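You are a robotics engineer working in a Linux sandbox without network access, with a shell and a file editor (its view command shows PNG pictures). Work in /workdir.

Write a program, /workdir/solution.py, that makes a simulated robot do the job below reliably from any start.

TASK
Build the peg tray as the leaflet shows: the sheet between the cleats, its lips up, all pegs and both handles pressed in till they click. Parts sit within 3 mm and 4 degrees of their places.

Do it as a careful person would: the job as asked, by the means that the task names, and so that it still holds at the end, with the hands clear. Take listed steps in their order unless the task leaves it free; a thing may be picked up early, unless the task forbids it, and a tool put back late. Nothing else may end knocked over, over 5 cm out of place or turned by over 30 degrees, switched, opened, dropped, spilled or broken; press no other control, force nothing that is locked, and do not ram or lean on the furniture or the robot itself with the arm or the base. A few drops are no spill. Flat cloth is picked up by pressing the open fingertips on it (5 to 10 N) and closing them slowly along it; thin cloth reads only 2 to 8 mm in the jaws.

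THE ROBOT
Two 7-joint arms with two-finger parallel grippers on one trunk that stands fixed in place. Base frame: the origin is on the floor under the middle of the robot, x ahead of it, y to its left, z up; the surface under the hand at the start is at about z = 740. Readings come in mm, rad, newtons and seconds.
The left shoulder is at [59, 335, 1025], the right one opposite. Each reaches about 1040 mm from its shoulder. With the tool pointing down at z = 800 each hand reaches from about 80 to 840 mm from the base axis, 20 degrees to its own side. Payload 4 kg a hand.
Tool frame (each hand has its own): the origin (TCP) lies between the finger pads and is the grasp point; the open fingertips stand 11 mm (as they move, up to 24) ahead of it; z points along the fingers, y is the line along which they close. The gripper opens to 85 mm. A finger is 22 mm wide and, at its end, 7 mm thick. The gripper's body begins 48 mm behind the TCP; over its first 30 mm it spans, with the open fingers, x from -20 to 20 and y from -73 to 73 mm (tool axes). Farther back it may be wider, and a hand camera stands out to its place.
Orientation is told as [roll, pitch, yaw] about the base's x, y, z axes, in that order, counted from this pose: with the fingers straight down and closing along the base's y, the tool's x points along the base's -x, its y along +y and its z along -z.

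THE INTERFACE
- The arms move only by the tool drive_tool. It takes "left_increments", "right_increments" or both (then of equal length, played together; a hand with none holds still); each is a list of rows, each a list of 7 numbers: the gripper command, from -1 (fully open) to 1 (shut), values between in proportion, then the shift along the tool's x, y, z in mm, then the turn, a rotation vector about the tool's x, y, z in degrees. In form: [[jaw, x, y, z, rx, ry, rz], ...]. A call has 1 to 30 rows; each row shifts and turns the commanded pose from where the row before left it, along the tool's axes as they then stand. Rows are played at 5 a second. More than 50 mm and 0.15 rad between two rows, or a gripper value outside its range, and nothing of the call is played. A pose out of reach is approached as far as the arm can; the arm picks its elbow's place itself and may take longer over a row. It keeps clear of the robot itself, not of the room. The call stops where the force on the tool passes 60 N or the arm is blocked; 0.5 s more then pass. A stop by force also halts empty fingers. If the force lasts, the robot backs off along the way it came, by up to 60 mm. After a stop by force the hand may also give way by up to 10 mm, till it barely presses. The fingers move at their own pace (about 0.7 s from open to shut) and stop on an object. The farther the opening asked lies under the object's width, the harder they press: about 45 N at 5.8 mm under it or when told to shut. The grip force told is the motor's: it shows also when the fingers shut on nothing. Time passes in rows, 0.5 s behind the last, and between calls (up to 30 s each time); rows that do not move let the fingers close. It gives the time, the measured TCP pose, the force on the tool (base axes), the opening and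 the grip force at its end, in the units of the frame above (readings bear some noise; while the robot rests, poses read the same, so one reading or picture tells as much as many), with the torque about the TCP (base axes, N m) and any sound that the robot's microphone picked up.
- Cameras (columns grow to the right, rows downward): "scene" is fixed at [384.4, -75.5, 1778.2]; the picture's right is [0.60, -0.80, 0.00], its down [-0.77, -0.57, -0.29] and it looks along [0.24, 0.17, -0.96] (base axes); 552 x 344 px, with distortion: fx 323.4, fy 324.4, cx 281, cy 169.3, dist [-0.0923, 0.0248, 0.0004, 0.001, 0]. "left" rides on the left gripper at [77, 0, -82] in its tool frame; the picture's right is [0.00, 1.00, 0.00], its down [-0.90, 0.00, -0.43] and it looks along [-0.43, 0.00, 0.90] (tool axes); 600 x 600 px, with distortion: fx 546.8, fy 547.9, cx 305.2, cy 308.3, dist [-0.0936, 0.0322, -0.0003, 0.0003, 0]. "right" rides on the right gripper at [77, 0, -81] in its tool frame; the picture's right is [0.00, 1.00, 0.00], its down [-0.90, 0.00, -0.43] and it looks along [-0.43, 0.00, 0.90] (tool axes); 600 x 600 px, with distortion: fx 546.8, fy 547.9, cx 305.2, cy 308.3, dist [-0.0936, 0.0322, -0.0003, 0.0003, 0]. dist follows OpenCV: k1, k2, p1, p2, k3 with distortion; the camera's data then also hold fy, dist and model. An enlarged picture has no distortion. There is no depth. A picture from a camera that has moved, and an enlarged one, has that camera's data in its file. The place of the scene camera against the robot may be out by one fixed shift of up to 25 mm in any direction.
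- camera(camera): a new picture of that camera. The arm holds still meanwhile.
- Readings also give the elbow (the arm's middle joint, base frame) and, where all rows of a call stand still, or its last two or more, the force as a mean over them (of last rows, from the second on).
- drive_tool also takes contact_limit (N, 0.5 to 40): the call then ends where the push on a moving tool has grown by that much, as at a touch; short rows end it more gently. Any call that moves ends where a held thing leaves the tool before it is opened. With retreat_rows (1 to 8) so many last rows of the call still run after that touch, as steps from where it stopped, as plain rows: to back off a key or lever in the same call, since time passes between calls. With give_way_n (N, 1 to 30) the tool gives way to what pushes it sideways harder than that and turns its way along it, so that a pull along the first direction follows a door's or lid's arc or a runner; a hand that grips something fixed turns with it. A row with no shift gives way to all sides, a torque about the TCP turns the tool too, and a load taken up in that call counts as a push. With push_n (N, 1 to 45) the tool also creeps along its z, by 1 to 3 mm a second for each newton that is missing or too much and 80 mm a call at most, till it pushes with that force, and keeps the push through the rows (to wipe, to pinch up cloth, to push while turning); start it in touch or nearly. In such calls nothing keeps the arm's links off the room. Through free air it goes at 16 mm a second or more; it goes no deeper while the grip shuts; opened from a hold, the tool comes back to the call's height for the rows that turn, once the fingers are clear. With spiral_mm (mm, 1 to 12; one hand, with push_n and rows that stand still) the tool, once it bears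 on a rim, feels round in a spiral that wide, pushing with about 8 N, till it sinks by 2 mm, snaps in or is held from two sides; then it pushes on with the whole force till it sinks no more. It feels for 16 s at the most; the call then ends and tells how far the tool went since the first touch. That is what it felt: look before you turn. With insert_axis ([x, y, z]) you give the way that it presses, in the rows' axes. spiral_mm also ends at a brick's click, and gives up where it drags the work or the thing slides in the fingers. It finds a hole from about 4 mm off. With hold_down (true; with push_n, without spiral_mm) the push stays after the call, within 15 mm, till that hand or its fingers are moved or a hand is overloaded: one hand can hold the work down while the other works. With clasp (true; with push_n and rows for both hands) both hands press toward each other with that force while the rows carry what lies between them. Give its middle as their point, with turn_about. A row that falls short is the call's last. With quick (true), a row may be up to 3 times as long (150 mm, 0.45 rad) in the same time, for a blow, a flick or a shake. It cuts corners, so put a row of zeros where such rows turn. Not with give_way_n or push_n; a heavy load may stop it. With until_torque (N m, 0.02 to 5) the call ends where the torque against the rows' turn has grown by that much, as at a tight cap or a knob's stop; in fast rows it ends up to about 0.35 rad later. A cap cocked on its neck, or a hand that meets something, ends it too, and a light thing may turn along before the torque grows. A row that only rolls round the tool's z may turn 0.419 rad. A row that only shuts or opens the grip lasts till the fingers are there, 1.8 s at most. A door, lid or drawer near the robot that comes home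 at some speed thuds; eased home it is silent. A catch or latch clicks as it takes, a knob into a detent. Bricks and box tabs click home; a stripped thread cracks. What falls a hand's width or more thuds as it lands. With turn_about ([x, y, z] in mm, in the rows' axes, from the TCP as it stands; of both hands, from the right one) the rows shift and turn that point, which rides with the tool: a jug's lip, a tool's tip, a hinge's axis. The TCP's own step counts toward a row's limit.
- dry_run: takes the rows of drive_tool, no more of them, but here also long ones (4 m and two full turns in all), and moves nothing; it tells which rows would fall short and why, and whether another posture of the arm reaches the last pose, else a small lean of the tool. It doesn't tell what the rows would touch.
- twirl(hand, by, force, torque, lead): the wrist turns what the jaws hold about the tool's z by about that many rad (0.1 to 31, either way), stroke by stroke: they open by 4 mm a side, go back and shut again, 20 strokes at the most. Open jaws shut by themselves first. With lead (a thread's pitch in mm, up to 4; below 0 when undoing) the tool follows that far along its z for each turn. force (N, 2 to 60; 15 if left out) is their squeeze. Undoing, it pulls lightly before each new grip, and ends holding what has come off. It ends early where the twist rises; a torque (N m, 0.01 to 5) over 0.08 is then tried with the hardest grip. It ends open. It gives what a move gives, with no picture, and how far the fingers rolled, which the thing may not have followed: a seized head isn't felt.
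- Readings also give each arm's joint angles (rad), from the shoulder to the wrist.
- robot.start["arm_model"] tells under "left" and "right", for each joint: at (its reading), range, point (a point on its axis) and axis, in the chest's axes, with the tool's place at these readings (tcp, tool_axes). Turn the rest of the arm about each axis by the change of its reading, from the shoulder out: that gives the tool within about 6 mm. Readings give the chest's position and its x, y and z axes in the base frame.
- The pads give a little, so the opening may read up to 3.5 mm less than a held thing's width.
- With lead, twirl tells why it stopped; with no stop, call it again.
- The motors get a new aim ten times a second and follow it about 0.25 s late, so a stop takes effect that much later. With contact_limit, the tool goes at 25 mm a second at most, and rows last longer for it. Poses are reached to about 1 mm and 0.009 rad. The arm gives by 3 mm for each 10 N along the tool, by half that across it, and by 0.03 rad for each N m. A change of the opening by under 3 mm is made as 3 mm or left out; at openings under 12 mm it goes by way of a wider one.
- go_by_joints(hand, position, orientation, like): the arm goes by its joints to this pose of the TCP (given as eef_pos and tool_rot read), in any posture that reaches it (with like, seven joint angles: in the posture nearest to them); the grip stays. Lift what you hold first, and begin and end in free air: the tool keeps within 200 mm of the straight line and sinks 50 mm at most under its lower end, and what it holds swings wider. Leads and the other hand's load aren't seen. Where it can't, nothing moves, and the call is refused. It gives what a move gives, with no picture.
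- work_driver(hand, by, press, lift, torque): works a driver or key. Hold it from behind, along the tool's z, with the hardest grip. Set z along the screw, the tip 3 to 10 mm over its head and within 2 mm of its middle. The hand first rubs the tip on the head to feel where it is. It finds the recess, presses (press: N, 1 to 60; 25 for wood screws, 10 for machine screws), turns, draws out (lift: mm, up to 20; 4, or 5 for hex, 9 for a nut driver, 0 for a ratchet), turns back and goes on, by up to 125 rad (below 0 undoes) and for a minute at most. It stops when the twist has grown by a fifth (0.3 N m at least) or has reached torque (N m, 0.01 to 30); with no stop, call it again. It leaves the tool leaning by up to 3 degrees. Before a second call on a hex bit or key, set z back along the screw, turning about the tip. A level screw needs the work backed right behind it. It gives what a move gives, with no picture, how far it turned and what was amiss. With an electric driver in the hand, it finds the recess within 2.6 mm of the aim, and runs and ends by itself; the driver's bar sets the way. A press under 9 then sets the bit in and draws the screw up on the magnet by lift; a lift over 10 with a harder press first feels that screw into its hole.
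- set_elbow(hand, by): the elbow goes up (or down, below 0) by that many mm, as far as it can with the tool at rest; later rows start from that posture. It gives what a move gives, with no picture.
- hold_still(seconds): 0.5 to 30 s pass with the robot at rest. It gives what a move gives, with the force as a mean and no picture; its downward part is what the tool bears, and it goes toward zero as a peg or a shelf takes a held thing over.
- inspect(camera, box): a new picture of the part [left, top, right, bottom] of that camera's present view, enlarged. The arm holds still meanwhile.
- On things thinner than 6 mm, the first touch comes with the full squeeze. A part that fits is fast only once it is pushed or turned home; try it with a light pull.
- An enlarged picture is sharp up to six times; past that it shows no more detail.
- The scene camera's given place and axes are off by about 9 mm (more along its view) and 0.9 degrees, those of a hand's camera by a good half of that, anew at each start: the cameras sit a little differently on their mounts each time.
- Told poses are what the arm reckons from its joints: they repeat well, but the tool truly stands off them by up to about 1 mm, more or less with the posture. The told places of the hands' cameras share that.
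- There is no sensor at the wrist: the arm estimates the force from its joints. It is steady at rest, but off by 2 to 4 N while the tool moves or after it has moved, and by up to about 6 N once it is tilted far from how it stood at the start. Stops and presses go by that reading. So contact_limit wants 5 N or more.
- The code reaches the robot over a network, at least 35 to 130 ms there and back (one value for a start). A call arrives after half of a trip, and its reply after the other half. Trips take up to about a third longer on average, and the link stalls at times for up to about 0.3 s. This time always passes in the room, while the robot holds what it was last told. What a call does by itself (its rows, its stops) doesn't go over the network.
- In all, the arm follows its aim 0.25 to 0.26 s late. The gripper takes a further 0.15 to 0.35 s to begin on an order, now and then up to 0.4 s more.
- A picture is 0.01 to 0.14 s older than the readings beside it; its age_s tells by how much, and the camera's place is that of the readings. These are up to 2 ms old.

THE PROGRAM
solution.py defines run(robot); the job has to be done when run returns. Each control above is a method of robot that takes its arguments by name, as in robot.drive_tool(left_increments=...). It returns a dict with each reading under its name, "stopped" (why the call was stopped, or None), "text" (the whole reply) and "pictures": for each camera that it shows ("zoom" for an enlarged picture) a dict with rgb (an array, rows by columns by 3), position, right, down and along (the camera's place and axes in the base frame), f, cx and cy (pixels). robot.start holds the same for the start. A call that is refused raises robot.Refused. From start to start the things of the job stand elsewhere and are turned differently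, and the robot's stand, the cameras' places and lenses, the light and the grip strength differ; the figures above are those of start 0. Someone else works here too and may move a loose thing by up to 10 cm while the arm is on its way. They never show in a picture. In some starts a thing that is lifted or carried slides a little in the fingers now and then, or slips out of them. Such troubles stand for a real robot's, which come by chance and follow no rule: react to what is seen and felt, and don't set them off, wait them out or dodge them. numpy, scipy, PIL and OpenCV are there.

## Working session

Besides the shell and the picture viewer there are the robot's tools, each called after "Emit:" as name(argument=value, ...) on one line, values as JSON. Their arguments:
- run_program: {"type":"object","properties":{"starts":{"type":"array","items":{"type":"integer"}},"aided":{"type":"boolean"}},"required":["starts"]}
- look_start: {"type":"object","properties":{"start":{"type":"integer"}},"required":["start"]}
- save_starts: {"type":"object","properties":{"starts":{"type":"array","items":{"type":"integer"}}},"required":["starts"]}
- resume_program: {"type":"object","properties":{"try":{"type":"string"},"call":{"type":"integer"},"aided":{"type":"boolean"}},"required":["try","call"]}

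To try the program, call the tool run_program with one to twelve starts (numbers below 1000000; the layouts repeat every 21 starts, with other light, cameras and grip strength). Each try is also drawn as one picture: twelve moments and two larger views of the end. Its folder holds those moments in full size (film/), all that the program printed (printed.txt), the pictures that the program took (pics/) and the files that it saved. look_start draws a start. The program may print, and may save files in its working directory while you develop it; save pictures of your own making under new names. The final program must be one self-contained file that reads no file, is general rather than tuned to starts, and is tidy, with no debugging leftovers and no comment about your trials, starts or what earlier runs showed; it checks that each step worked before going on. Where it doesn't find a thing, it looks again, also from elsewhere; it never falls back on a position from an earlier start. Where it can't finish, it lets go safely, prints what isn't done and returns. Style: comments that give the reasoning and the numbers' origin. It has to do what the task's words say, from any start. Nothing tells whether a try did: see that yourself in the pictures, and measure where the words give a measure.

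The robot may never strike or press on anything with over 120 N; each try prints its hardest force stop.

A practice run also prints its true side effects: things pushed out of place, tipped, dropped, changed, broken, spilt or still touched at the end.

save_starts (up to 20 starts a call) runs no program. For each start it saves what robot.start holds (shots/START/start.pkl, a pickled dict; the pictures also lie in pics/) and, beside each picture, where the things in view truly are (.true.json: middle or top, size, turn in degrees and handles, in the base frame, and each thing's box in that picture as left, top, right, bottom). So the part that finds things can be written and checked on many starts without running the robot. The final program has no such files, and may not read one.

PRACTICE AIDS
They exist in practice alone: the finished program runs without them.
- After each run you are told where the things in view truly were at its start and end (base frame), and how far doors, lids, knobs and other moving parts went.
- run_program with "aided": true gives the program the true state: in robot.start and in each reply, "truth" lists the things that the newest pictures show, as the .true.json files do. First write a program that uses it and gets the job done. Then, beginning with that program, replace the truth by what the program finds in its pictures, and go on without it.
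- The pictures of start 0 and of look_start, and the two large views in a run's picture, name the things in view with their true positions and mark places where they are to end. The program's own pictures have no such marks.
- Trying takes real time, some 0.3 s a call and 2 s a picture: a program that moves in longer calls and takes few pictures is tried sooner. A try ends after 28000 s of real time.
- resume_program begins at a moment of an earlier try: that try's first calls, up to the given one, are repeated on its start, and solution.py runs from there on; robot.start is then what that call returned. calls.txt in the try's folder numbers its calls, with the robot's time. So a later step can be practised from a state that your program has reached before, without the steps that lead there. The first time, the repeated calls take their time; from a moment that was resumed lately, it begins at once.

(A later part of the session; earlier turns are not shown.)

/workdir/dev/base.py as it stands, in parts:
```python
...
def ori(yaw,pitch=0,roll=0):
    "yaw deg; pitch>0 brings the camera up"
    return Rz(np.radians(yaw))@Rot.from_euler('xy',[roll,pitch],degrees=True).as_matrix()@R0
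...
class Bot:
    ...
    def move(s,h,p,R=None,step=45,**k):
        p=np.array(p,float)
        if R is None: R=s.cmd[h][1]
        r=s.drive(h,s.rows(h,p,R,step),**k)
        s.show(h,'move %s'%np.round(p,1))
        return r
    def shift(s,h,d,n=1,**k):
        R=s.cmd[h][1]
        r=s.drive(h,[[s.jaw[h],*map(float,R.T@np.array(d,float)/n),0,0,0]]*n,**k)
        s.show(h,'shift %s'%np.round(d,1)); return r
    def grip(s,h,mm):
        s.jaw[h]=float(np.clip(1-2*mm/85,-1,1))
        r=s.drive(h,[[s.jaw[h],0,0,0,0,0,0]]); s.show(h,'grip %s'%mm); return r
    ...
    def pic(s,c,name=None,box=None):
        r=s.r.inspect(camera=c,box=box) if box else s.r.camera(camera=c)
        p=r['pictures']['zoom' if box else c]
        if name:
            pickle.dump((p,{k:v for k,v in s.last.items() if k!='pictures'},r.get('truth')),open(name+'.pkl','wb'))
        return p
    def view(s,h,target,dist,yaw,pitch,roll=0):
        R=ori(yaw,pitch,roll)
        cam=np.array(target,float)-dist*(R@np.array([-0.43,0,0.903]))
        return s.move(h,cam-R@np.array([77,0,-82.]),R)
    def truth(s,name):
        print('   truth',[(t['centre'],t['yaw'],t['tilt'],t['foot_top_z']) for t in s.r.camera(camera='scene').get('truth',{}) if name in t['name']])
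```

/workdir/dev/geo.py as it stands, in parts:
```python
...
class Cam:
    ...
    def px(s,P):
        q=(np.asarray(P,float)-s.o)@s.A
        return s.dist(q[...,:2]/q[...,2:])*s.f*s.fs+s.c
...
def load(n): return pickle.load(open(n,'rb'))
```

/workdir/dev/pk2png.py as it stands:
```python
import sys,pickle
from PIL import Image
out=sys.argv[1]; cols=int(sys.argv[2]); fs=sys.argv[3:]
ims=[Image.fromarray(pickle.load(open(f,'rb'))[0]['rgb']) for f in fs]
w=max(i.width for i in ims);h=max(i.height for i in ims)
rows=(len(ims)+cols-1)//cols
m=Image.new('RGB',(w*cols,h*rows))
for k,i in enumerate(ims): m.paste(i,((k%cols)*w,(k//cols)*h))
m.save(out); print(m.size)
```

View /tmp/a.png

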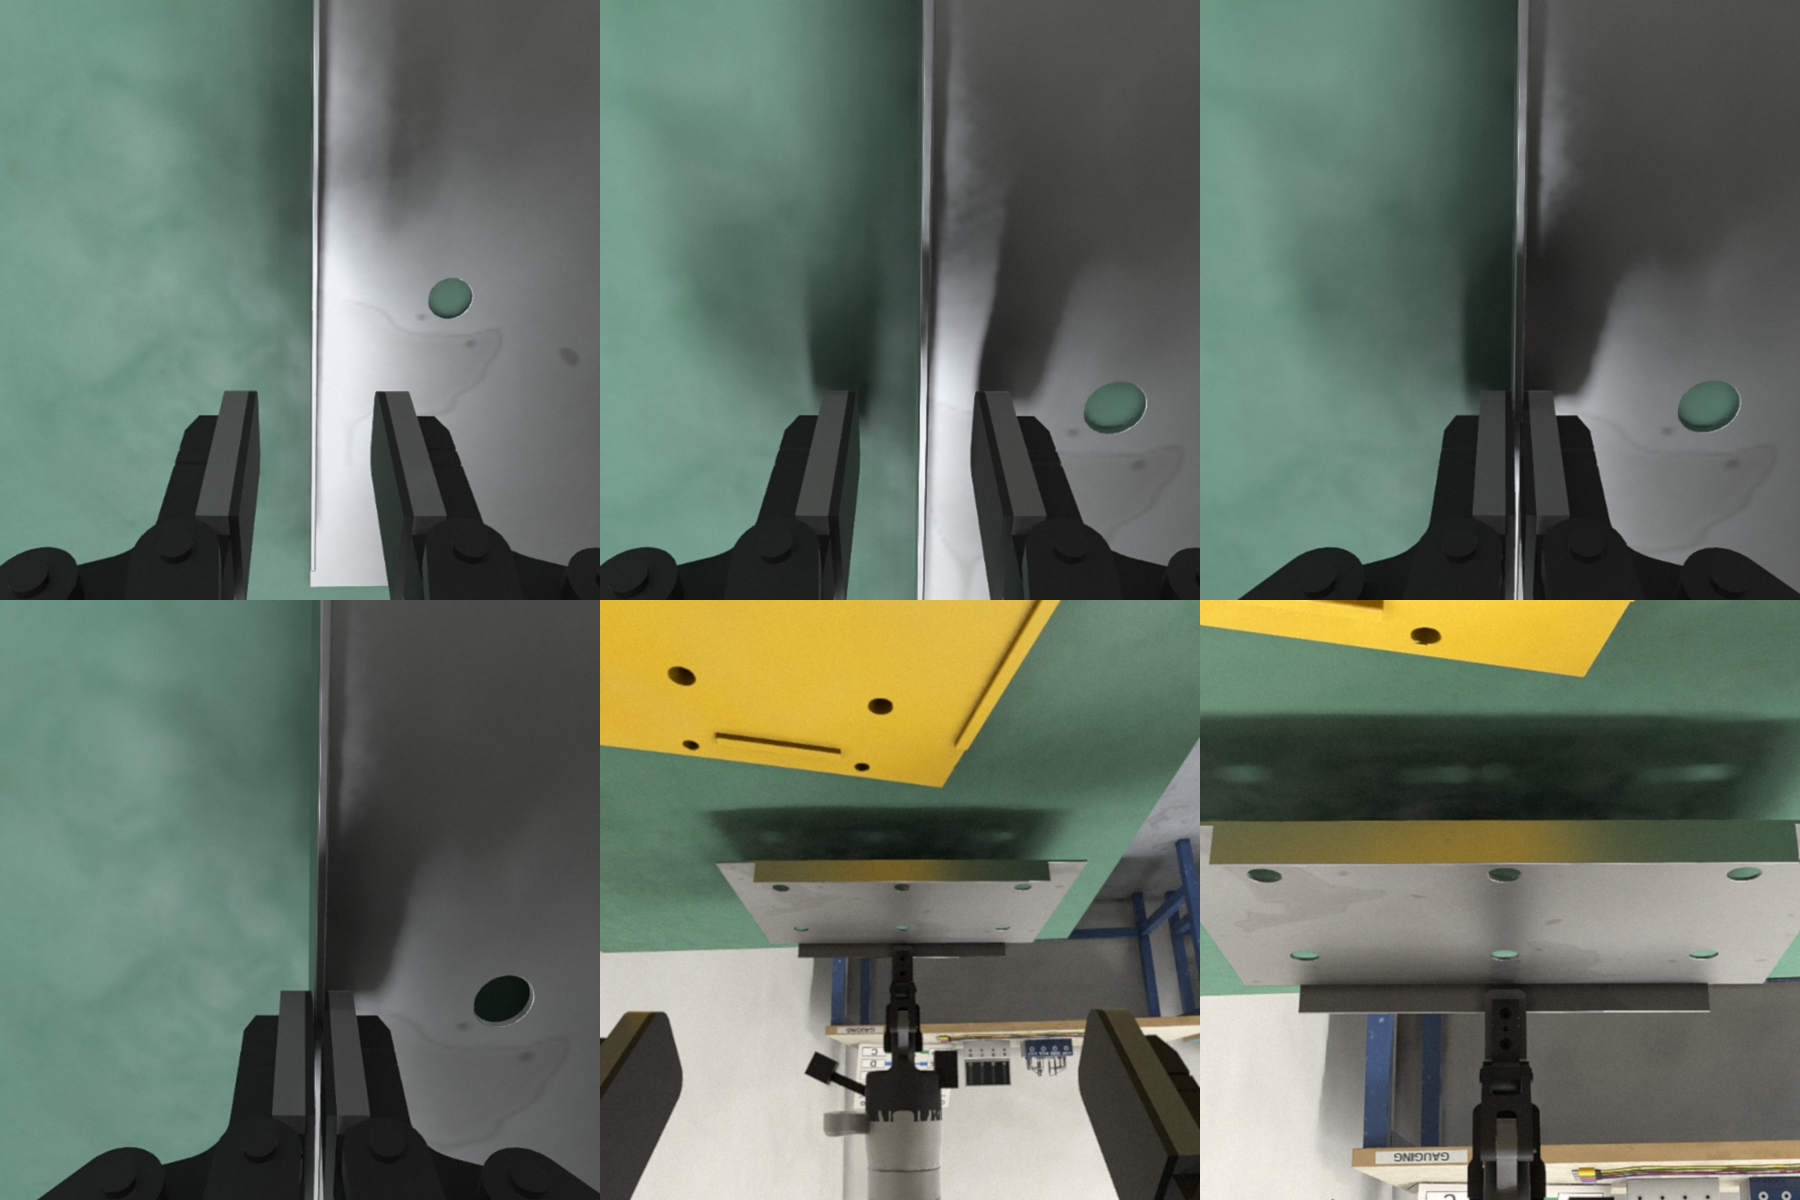

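```bash
cd /workdir; cat dev/base.py > solution.py; cat >> solution.py <<'EOF'
def run(robot):
    b=Bot(robot)
    h='right'
    b.grip(h,40)
    R=ori(-155,25)
    b.move(h,[555,-148,900],R)
    tip=np.array([555,-148,767.5])
    T=tip-23*R[:,2]+[0,0,0]
    b.move(h,T+[0,0,50]); b.pic(h,'p0')
    b.move(h,T); b.pic(h,'p1')
    b.grip(h,0); b.shift(h,[0,0,0],3); b.pic(h,'p2')
    b.shift(h,[0,0,40],8); b.shift(h,[0,0,0],3); b.pic(h,'p3')
    b.move(h,[560,-148,900])
    tp=np.array([560,-148,900])+23*R[:,2]
    b.move('left',[500,200,1000],ori(-45))
    b.view('left',tp,230,-65+360,-58)
    b.pic('left','s0'); b.pic('left','s1',[220,220,380,380])
    b.move(h,T+[0,0,30]);b.shift(h,[0,0,-31],15,contact_limit=8);b.grip(h,40); b.move(h,T+[0,0,90])
    R=ori(-180,20)
    T=np.array([740,-135,799.])-12*R[:,2]
    b.move(h,T+[0,0,60],R); b.pic(h,'h0')
    b.move(h,T); b.pic(h,'h1')
    b.grip(h,0); b.shift(h,[0,0,0],3); b.pic(h,'h2')
    b.shift(h,[0,0,40],8); b.shift(h,[0,0,0],3); b.pic(h,'h3')
    b.move(h,[660,-190,930])
    tp=np.array([660,-190,900])
    b.view('left',tp,300,-75+360,-58)
    b.pic('left','s2'); b.pic('left','s3',[150,150,450,450])
EOF
```

```text
(no output)
```

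Emit:
run_program(starts=[0], aided=true)

```text
start 0: the program ran to its end; ended at 48 s after 36 calls; force stops 0; side effects: pt handle1 is still touched; picture: runs/005_start0/film.png
truly, at the start (base frame, mm): tray board middle [682.0, 187.0, 750.0], turned -110.0 degrees; facing sheet middle [685.0, 534.0, 749.0], turned 174.0 degrees; locating peg middle [555.0, -52.0, 761.0], turned -90.0 degrees; locating peg middle [555.0, -100.0, 761.0], turned -90.0 degrees; locating peg middle [555.0, -148.0, 761.0], turned -90.0 degrees; locating peg middle [605.0, -52.0, 761.0], turned -90.0 degrees; locating peg middle [605.0, -100.0, 761.0], turned -90.0 degrees; locating peg middle [605.0, -148.0, 761.0], turned -90.0 degrees; carrying handle middle [740.0, -65.0, 775.0], turned -90.0 degrees; carrying handle middle [740.0, -135.0, 775.0], turned -90.0 degrees
truly, at the end (base frame, mm): tray board middle [682.0, 187.0, 750.0], turned -110.0 degrees; facing sheet middle [685.0, 534.0, 749.0], turned 174.0 degrees; locating peg middle [555.0, -52.0, 761.0], turned -90.0 degrees; locating peg middle [555.0, -100.0, 761.0], turned -90.0 degrees; locating peg middle [555.0, -149.0, 761.0], turned -90.0 degrees; locating peg middle [605.0, -52.0, 761.0], turned -90.0 degrees; locating peg middle [605.0, -100.0, 761.0], turned -90.0 degrees; locating peg middle [605.0, -148.0, 761.0], turned -90.0 degrees; carrying handle middle [740.0, -65.0, 775.0], turned -90.0 degrees; carrying handle middle [664.0, -189.0, 895.0], turned -90.0 degrees; leaflet middle [993.0, 166.0, 873.0], turned -100.0 degrees
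, 0.44, -2.706] F [-0.1, 1.3, 0.9] M [-0.07, -0.02, 0.03] o 40.3 0.1  
grip 0 | r 9.6 [546.6, -151.6, 788.4] [0.002, 0.44, -2.706] F [0.0, 1.1, 1.4] M [-0.05, 0.0, 0.04] o 25.5 44.3  
shift [0 0 0] | r 10.8 [546.6, -151.6, 788.4] [0.002, 0.44, -2.706] F [0.0, 1.1, 1.3] M [-0.05, 0.0, 0.03] o 25.5 44.7  
shift [ 0  0 40] | r 13.1 [546.5, -152.1, 828.0] [0.002, 0.44, -2.706] F [-0.9, 0.4, -1.4] M [0.14, -0.12, -0.27] o 25.5 44.5  
shift [0 0 0] | r 14.3 [546.5, -152.0, 827.6] [0.002, 0.44, -2.706] F [-1.0, 0.4, -1.5] M [0.14, -0.11, -0.27] o 25.5 44.8  
move [ 560. -148.  900.] | r 15.6 [560.7, -148.1, 900.2] [0.002, 0.44, -2.706] F [-1.7, 1.1, -0.3] M [-0.08, -0.24, -0.18] o 25.5 44.2  
move [ 500.  200. 1000.] | l 24.9 [499.7, 199.9, 1000.8] [0.003, -0.002, -0.785] F [1.8, -1.1, -0.8] M [0.1, 0.17, -0.12] o 85.1 0.0  
move [518.9 -36.8 927.2] | l 28.2 [518.8, -36.5, 928.5] [-0.003, -1.012, -1.13] F [1.5, 0.2, -1.6] M [-0.16, 0.12, -0.4] o 85.1 0.1  
move [ 546.2 -152.1  818.3] | r 29.4 [546.7, -151.9, 818.6] [0.002, 0.44, -2.706] F [-0.5, 0.5, 0.8] M [0.18, -0.07, -0.09] o 25.1 44.5  
shift [  0   0 -31] | r 33.0 [546.8, -152.5, 788.3] [0.004, 0.442, -2.705] F [-0.6, 0.5, 4.5] M [-0.03, -0.04, 0.05] o 25.1 44.8  
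grip 40 | r 34.2 [546.2, -151.8, 786.0] [0.004, 0.442, -2.705] F [0.2, 0.6, 0.4] M [0.07, -0.07, 0.04] o 39.9 0.0  
move [ 546.2 -152.1  878.3] | r 35.6 [545.7, -152.1, 877.6] [0.004, 0.442, -2.705] F [-0.7, 0.5, -0.4] M [0.1, -0.16, -0.21] o 39.9 0.0  
move [ 735.9 -135.   870.3] | r 37.4 [736.4, -135.5, 869.3] [0.0, 0.349, 3.14] F [-0.6, 2.0, -0.2] M [-0.14, -0.01, -0.05] o 39.9 0.2  
move [ 735.9 -135.   810.3] | r 38.5 [736.3, -134.4, 810.0] [0.0, 0.353, 3.14] F [-0.1, 0.2, 0.1] M [0.13, -0.03, -0.04] o 39.9 0.0  
grip 0 | r 40.0 [736.5, -135.1, 809.6] [0.0, 0.353, 3.142] F [-0.2, 1.2, 0.2] M [0.0, -0.05, -0.09] o 9.5 45.0  
shift [0 0 0] | r 41.2 [736.5, -135.1, 809.6] [0.0, 0.353, 3.142] F [-0.3, 1.1, 0.3] M [0.01, -0.06, -0.09] o 9.5 45.7  
shift [ 0  0 40] | r 43.5 [736.0, -135.1, 850.2] [0.0, 0.353, 3.14] F [1.0, 1.3, -1.5] M [-0.12, 0.13, -0.18] o 9.5 44.9  
shift [0 0 0] | r 44.7 [735.8, -135.4, 849.6] [0.0, 0.353, 3.142] F [1.0, 1.3, -1.7] M [-0.12, 0.13, -0.18] o 9.5 44.5  
move [ 660. -190.  930.] | r 46.1 [659.5, -189.8, 929.8] [0.0, 0.351, 3.14] F [-0.4, 0.8, -0.1] M [0.12, -0.02, -0.05] o 9.5 44.8  
move [611.4  -8.6 956. ] | l 48.1 [610.8, -9.0, 957.5] [-0.003, -1.012, -1.309] F [1.7, -0.3, 0.0] M [0.2, 0.11, -0.33] o 85.1 0.0
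```

```bash
cd /workdir/runs/005_start0; python3 ../../dev/pk2png.py /tmp/a.png 3 p0.pkl p1.pkl p3.pkl s1.pkl h3.pkl s3.pkl
```

```text
(1800, 1200)
```

View /tmp/a.png

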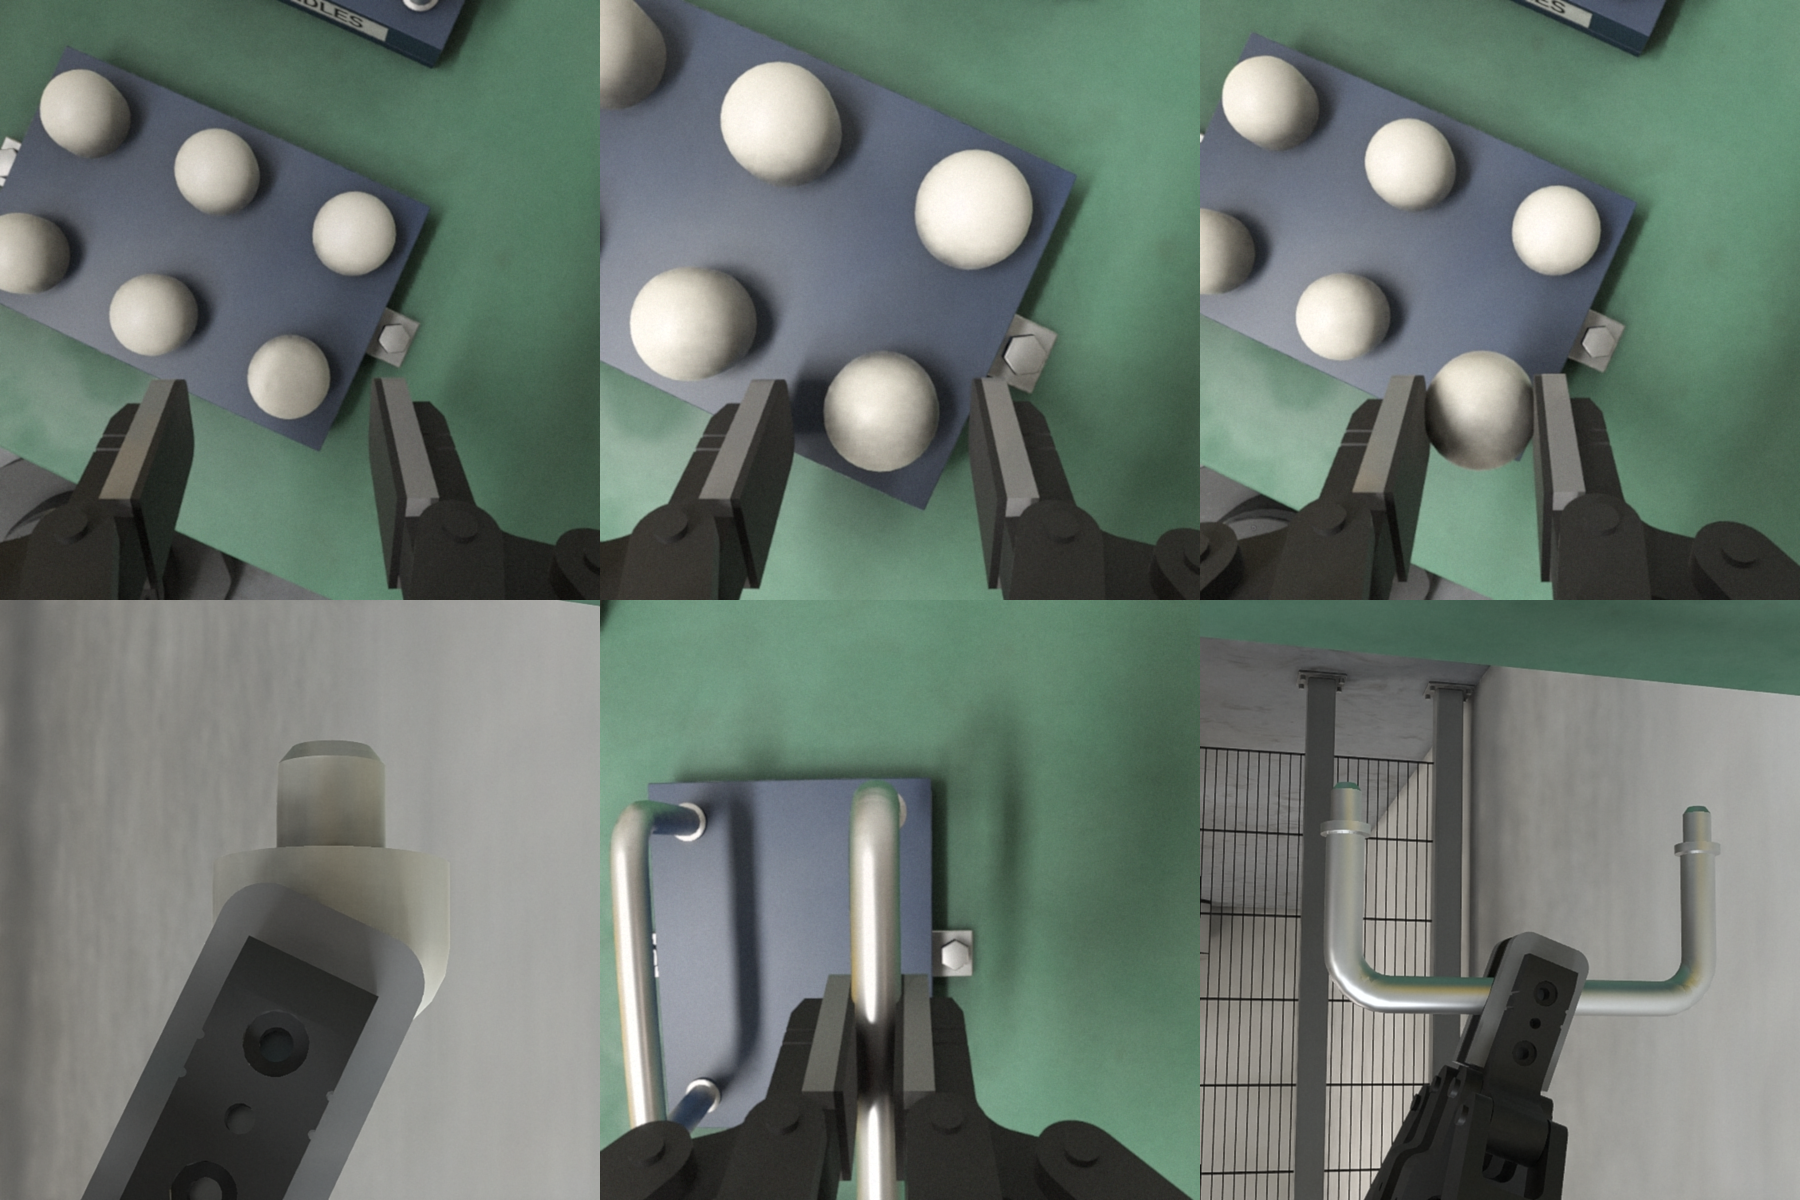

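```bash
cd /workdir; cat dev/base.py > solution.py; cat >> solution.py <<'EOF'
def run(robot):
    b=Bot(robot)
    h='left'
    b.grip(h,25)
    R=ori(174.2)
    b.move(h,[694.5,627.8,900],R)
    b.move(h,[694.5,627.8,790]);b.move(h,[694.5,627.8,767])
    b.grip(h,0)
    b.shift(h,[0,0,60],8)
    B=np.array([682.2,186.8,756]); yb=np.radians(-110.5)
    ex=np.array([np.cos(yb),np.sin(yb),0]); ey=np.array([-np.sin(yb),np.cos(yb),0])
    T=B-94.25*ey+[0,0,27]
    R=ori(249.5,0,0)
    b.move(h,T+[0,200,50],R,step=25)
    b.move(h,T+[0,0,40],R,step=25)
    b.truth('sheet')
    R=ori(249.5,0,3)
    b.move(h,T+[0,0,14],R,step=10)
    b.truth('sheet')
    b.pic(h,'own')
    b.view('right',B,380,60,-15); b.pic('right','hover')
    b.move(h,T+[0,0,-2],R,step=2,contact_limit=6)
    b.truth('sheet')
    b.pic('right','down')
    b.grip(h,20)
    b.shift(h,[0,0,80],3)
    b.truth('sheet')
    b.move('right',[450,-450,1000],ori(-90))
    b.view(h,B,380,165,25); b.pic(h,'laid')
EOF
```

```text
(no output)
```

Emit:
run_program(starts=[0], aided=true)

```text
start 0: the program ran to its end; ended at 44 s after 24 calls; force stops 0; side effects: none; picture: runs/006_start0/film.png
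truly, at the start (base frame, mm): tray board middle [682.0, 187.0, 750.0], turned -110.0 degrees; facing sheet middle [685.0, 534.0, 749.0], turned 174.0 degrees; locating peg middle [555.0, -52.0, 761.0], turned -90.0 degrees; locating peg middle [555.0, -100.0, 761.0], turned -90.0 degrees; locating peg middle [555.0, -148.0, 761.0], turned -90.0 degrees; locating peg middle [605.0, -52.0, 761.0], turned -90.0 degrees; locating peg middle [605.0, -100.0, 761.0], turned -90.0 degrees; locating peg middle [605.0, -148.0, 761.0], turned -90.0 degrees; carrying handle middle [740.0, -65.0, 775.0], turned -90.0 degrees; carrying handle middle [740.0, -135.0, 775.0], turned -90.0 degrees
truly, at the end (base frame, mm): tray board middle [682.0, 187.0, 750.0], turned -110.0 degrees; facing sheet middle [683.0, 185.0, 768.0], turned -111.0 degrees; locating peg middle [555.0, -52.0, 761.0], turned -90.0 degrees; locating peg middle [555.0, -100.0, 761.0], turned -90.0 degrees; locating peg middle [555.0, -148.0, 761.0], turned -90.0 degrees; locating peg middle [605.0, -52.0, 761.0], turned -90.0 degrees; locating peg middle [605.0, -100.0, 761.0], turned -90.0 degrees; locating peg middle [605.0, -148.0, 761.0], turned -90.0 degrees; carrying handle middle [740.0, -65.0, 775.0], turned -90.0 degrees; carrying handle middle [740.0, -135.0, 775.0], turned -90.0 degrees; leaflet middle [993.0, 166.0, 873.0], turned -100.0 degrees
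grip 25 | l 1.4 [514.3, 174.0, 1005.1] [0.0, 0.0, 0.0] F [0.0, 0.1, 0.0] M [-0.01, -0.01, 0.0] o 25.1 0.0  
move [694.5 627.8 900. ] | l 6.6 [695.4, 628.3, 899.8] [0.005, 0.0, 3.044] F [1.3, -0.9, -0.5] M [0.12, 0.06, -0.05] o 25.1 0.1  
move [694.5 627.8 790. ] | l 7.9 [695.2, 627.7, 788.5] [0.003, -0.002, 3.041] F [1.6, 0.2, -0.6] M [0.01, 0.22, -0.01] o 25.1 0.1  
move [694.5 627.8 767. ] | l 9.5 [695.8, 628.6, 766.9] [0.003, 0.0, 3.041] F [0.4, -1.3, -1.8] M [0.22, -0.04, -0.04] o 25.1 0.2  
grip 0 | l 11.6 [695.3, 627.7, 766.6] [0.002, 0.0, 3.041] F [1.9, -1.9, 0.7] M [0.31, 0.73, 0.02] o 1.9 39.1  
shift [ 0  0 60] | l 13.8 [695.6, 628.1, 825.7] [0.0, -0.002, 3.039] F [0.3, -1.5, -4.0] M [0.5, -0.11, -0.01] o 1.9 39.4  
move [593.9 419.8 833. ] | l 16.6 [594.3, 419.9, 831.6] [-0.004, -0.007, -1.935] F [0.8, -0.9, -3.8] M [0.42, 0.34, -0.09] o 1.9 39.5  
move [593.9 219.8 823. ] | l 18.9 [593.6, 220.5, 822.1] [-0.002, -0.002, -1.934] F [1.5, -1.7, -3.6] M [0.28, 0.58, -0.03] o 1.9 39.2  
   truth [([681.0, 186.0, 802.0], -111.0, 2, [789.0, 814.0])]
move [593.9 219.8 797. ] | l 20.2 [593.5, 220.2, 796.0] [0.049, -0.005, -1.934] F [0.5, -2.2, -4.2] M [0.46, 0.39, -0.01] o 1.9 39.1  
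   truth [([682.0, 186.0, 780.0], -111.0, 1, [768.0, 792.0])]
move [606.7  56.  985.9] | r 29.6 [606.9, 56.2, 984.7] [-0.002, -0.256, 1.047] F [-0.8, -0.3, -0.6] M [0.2, -0.26, 0.02] o 85.1 0.0  
move [593.9 219.8 781. ] | l 32.1 [593.8, 219.9, 783.5] [0.054, -0.005, -1.934] F [1.3, -0.7, -0.9] M [0.17, 0.43, 0.07] o 1.9 39.2 stopped in row 8 (left hand): the force on the tool changed by as much as was asked; the commanded pose now lies on the row's line, as far along as the tool got ["stopped in row 8 (left hand): the force on the tool changed by as much as was asked; the commanded pose now lies on the row's line, as far along as the tool got"]
   truth [([683.0, 185.0, 769.0], -111.0, 2, [756.0, 783.0])]
grip 20 | l 33.6 [594.0, 219.8, 783.8] [0.051, 0.002, -1.934] F [0.7, 0.2, -1.0] M [0.05, 0.2, 0.04] o 20.1 0.1  
shift [ 0  0 80] | l 34.8 [594.0, 219.3, 863.6] [0.052, 0.002, -1.934] F [0.7, -2.5, -0.9] M [0.27, -0.02, -0.08] o 20.1 0.0  
   truth [([683.0, 185.0, 768.0], -111.0, 1, [756.0, 781.0])]
move [ 450. -450. 1000.] | r 41.1 [451.6, -450.8, 1001.8] [-0.003, -0.003, -1.567] F [0.5, 1.3, 0.0] M [-0.07, 0.26, -0.12] o 85.1 0.0  
move [ 651.2  195.1 1029.2] | l 44.1 [651.4, 193.9, 1029.6] [-0.007, 0.431, 2.876] F [1.7, -0.9, -0.3] M [-0.08, 0.23, -0.16] o 20.1 0.1
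```

```bash
cd /workdir/runs/006_start0; python3 ../../dev/pk2png.py /tmp/a.png 3 hover.pkl down.pkl laid.pkl
```

```text
(1800, 600)
```

View /tmp/a.png

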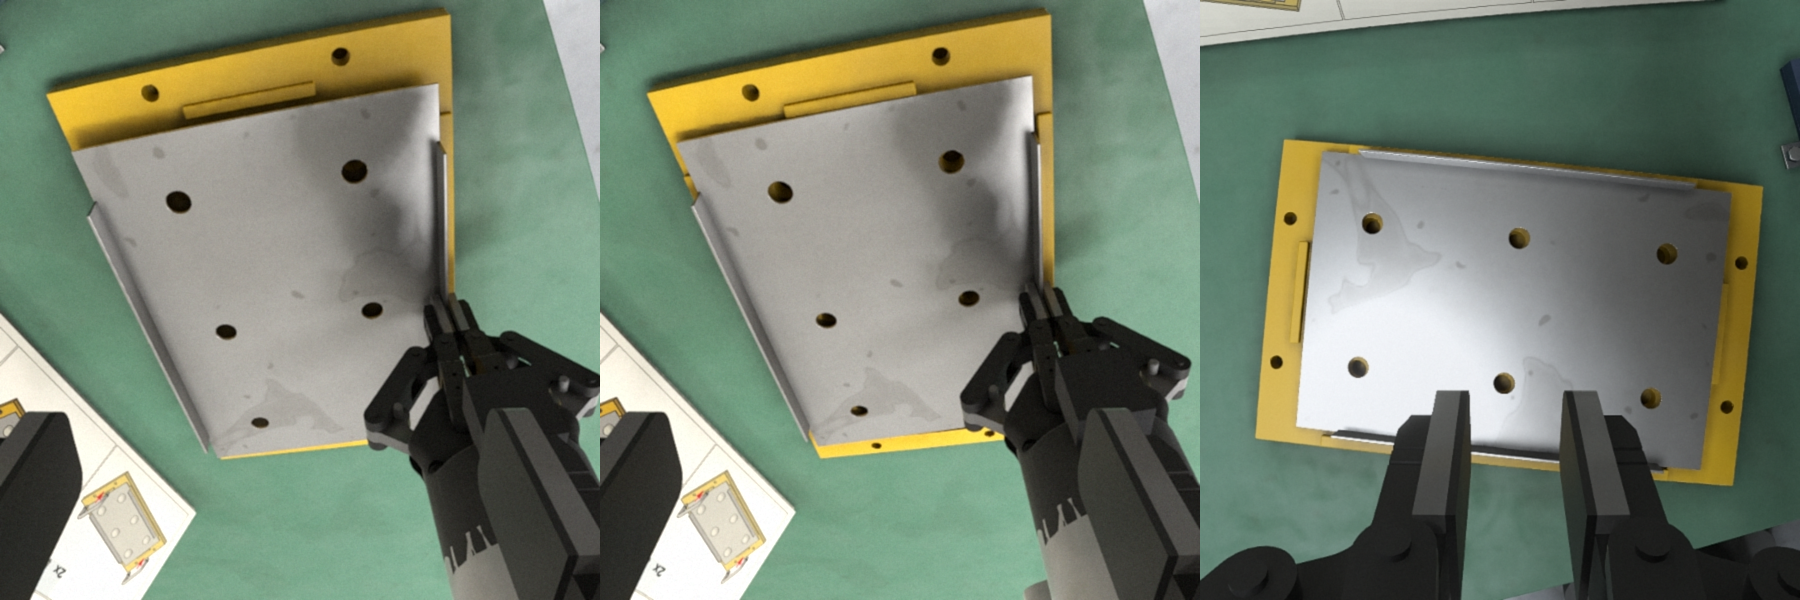

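```bash
cd /workdir/dev; cat > m3.py <<'EOF'
from geo import *
import json
np.set_printoptions(precision=2,suppress=True,linewidth=200)
from PIL import Image
ims=[]
for i in range(20):
    s=load(f'../shots/{i}/start.pkl')
    th=json.load(open(f'../shots/{i}/pics/000_scene.true.json'))['things']
    line=f'{i:2d} '
    for c in ('left','right'):
        cam=Cam(s['pictures'][c]); L=np.log(cv2.GaussianBlur(cam.rgb,(0,0),2).astype(float)+8)
        def at(P):
            q=cam.px(P)
            if q.min()<0 or q.max()>599: return '      --       '
            l=L[int(q[1]),int(q[0])]; return '%5.2f %5.2f %3d'%(l[1]-l[0],l[1]-l[2],np.exp(l[1])-8)
        a=L[...,1]-L[...,0]; b=L[...,1]-L[...,2]; g=(a>0.15)&(b>0)
        line+=c[0]+' green %5.2f %5.2f %3d|'%(np.median(a[g]),np.median(b[g]),np.median(cam.rgb[...,1][g]))
        if c=='left':
            t=[t for t in th if t['name']=='tray board'][0]; line+='yel '+at([*t['centre'][:2],756])+'|'
        else:
            p=[t['centre'] for t in th if 'peg' in t['name']]; line+='peg '+at([*p[1][:2],777])+'|blue '+at([p[1][0]+25,p[1][1]+24,758])
    print(line)
    ims.append(np.hstack([cv2.resize(s['pictures'][c]['rgb'],(190,190),interpolation=cv2.INTER_AREA) for c in('right','left')]))
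Image.fromarray(np.vstack([np.hstack(ims[k*4:k*4+4]) for k in range(5)])).save('/tmp/a.png')
EOF
python3 m3.py; python3 - <<'EOF'
import pickle,glob
print({(pickle.load(open(f'/workdir/shots/{i}/start.pkl','rb'))['pictures'][c]['f'],tuple(pickle.load(open(f'/workdir/shots/{i}/start.pkl','rb'))['pictures'][c]['dist'])) for i in range(20) for c in ('left','right')})
EOF
```

```text
 0 l green  0.30  0.15 109|yel -0.18  1.12 161|r green  0.29  0.19 143|peg -0.01  0.04 205|blue  0.10 -0.16  93
 1 l green  0.27  0.24  69|yel -0.23  1.13 107|r green  0.29  0.22  90|peg -0.01  0.10 162|blue  0.11 -0.11  61
 2 l green  0.29  0.18 102|yel -0.20  1.22 167|r green  0.32  0.17  91|peg  0.01  0.05 167|blue  0.14 -0.18  58
 3 l green  0.25  0.23 100|yel -0.24  1.19 153|r green  0.28  0.20 114|peg -0.03  0.08 215|blue  0.07 -0.14  77
 4 l green  0.27  0.21 107|yel -0.21  1.30 156|r green  0.29  0.19 103|peg -0.02  0.07 183|blue  0.10 -0.15  74
 5 l green  0.29  0.14 110|yel -0.20  1.13 178|r green  0.32  0.17 113|peg  0.01  0.03 203|blue  0.15 -0.19  75
 6 l green  0.29  0.19  99|yel -0.20  1.16 158|r green  0.34  0.15 110|peg  0.03  0.04 175|blue  0.14 -0.19  66
 7 l green  0.26  0.19  80|yel -0.24  1.17 127|r green  0.27  0.20  86|peg -0.04  0.08 170|blue  0.08 -0.13  55
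 8 l green  0.25  0.24 104|yel -0.25  1.27 153|r green  0.23  0.26 100|peg -0.07  0.11 215|blue  0.04 -0.09  70
 9 l green  0.23  0.24 121|yel -0.25  1.25 148|r green  0.25  0.23 122|peg -0.02  0.06 237|blue  0.05 -0.12  89
10 l green  0.25  0.23  80|yel -0.24  1.32 118|r green  0.24  0.25 104|peg -0.06  0.12 199|blue  0.05 -0.10  71
11 l green  0.26  0.24  89|yel -0.23  1.29 144|r green  0.24  0.26 102|peg -0.06  0.14 187|blue  0.05 -0.08  66
12 l green  0.29  0.19 119|yel -0.20  1.20 184|r green  0.32  0.17 123|peg  0.01  0.05 215|blue  0.14 -0.20  84
13 l green  0.31  0.17  77|yel -0.18  1.15 120|r green  0.30  0.18 111|peg -0.01  0.06 185|blue  0.13 -0.16  75
14 l green  0.31  0.19 104|yel -0.18  1.21 150|r green  0.34  0.20  94|peg  0.02  0.09 163|blue  0.15 -0.13  64
15 l green  0.28  0.18  97|yel -0.21  1.27 151|r green  0.32  0.20 107|peg  0.00  0.08 197|blue  0.14 -0.16  68
16 l green  0.37  0.14 113|yel -0.13  1.05 172|r green  0.32  0.16 130|peg  0.00  0.03 253|blue  0.13 -0.17  92
17 l green  0.34  0.13 105|yel -0.15  1.14 144|r green  0.34  0.15 115|peg  0.02  0.03 208|blue  0.14 -0.19  71
18 l green  0.36  0.11 114|yel -0.13  1.12 172|r green  0.36  0.11 111|peg  0.05  0.00 195|blue  0.18 -0.21  69
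19 l green  0.27  0.23  94|yel -0.23  1.33 147|r green  0.26  0.24 112|peg -0.06  0.11 203|blue  0.08 -0.10  75
{(546.8, (np.float64(-0.0936), np.float64(0.0322), np.float64(-0.0003), np.float64(0.0003), np.float64(0.0)))}
```

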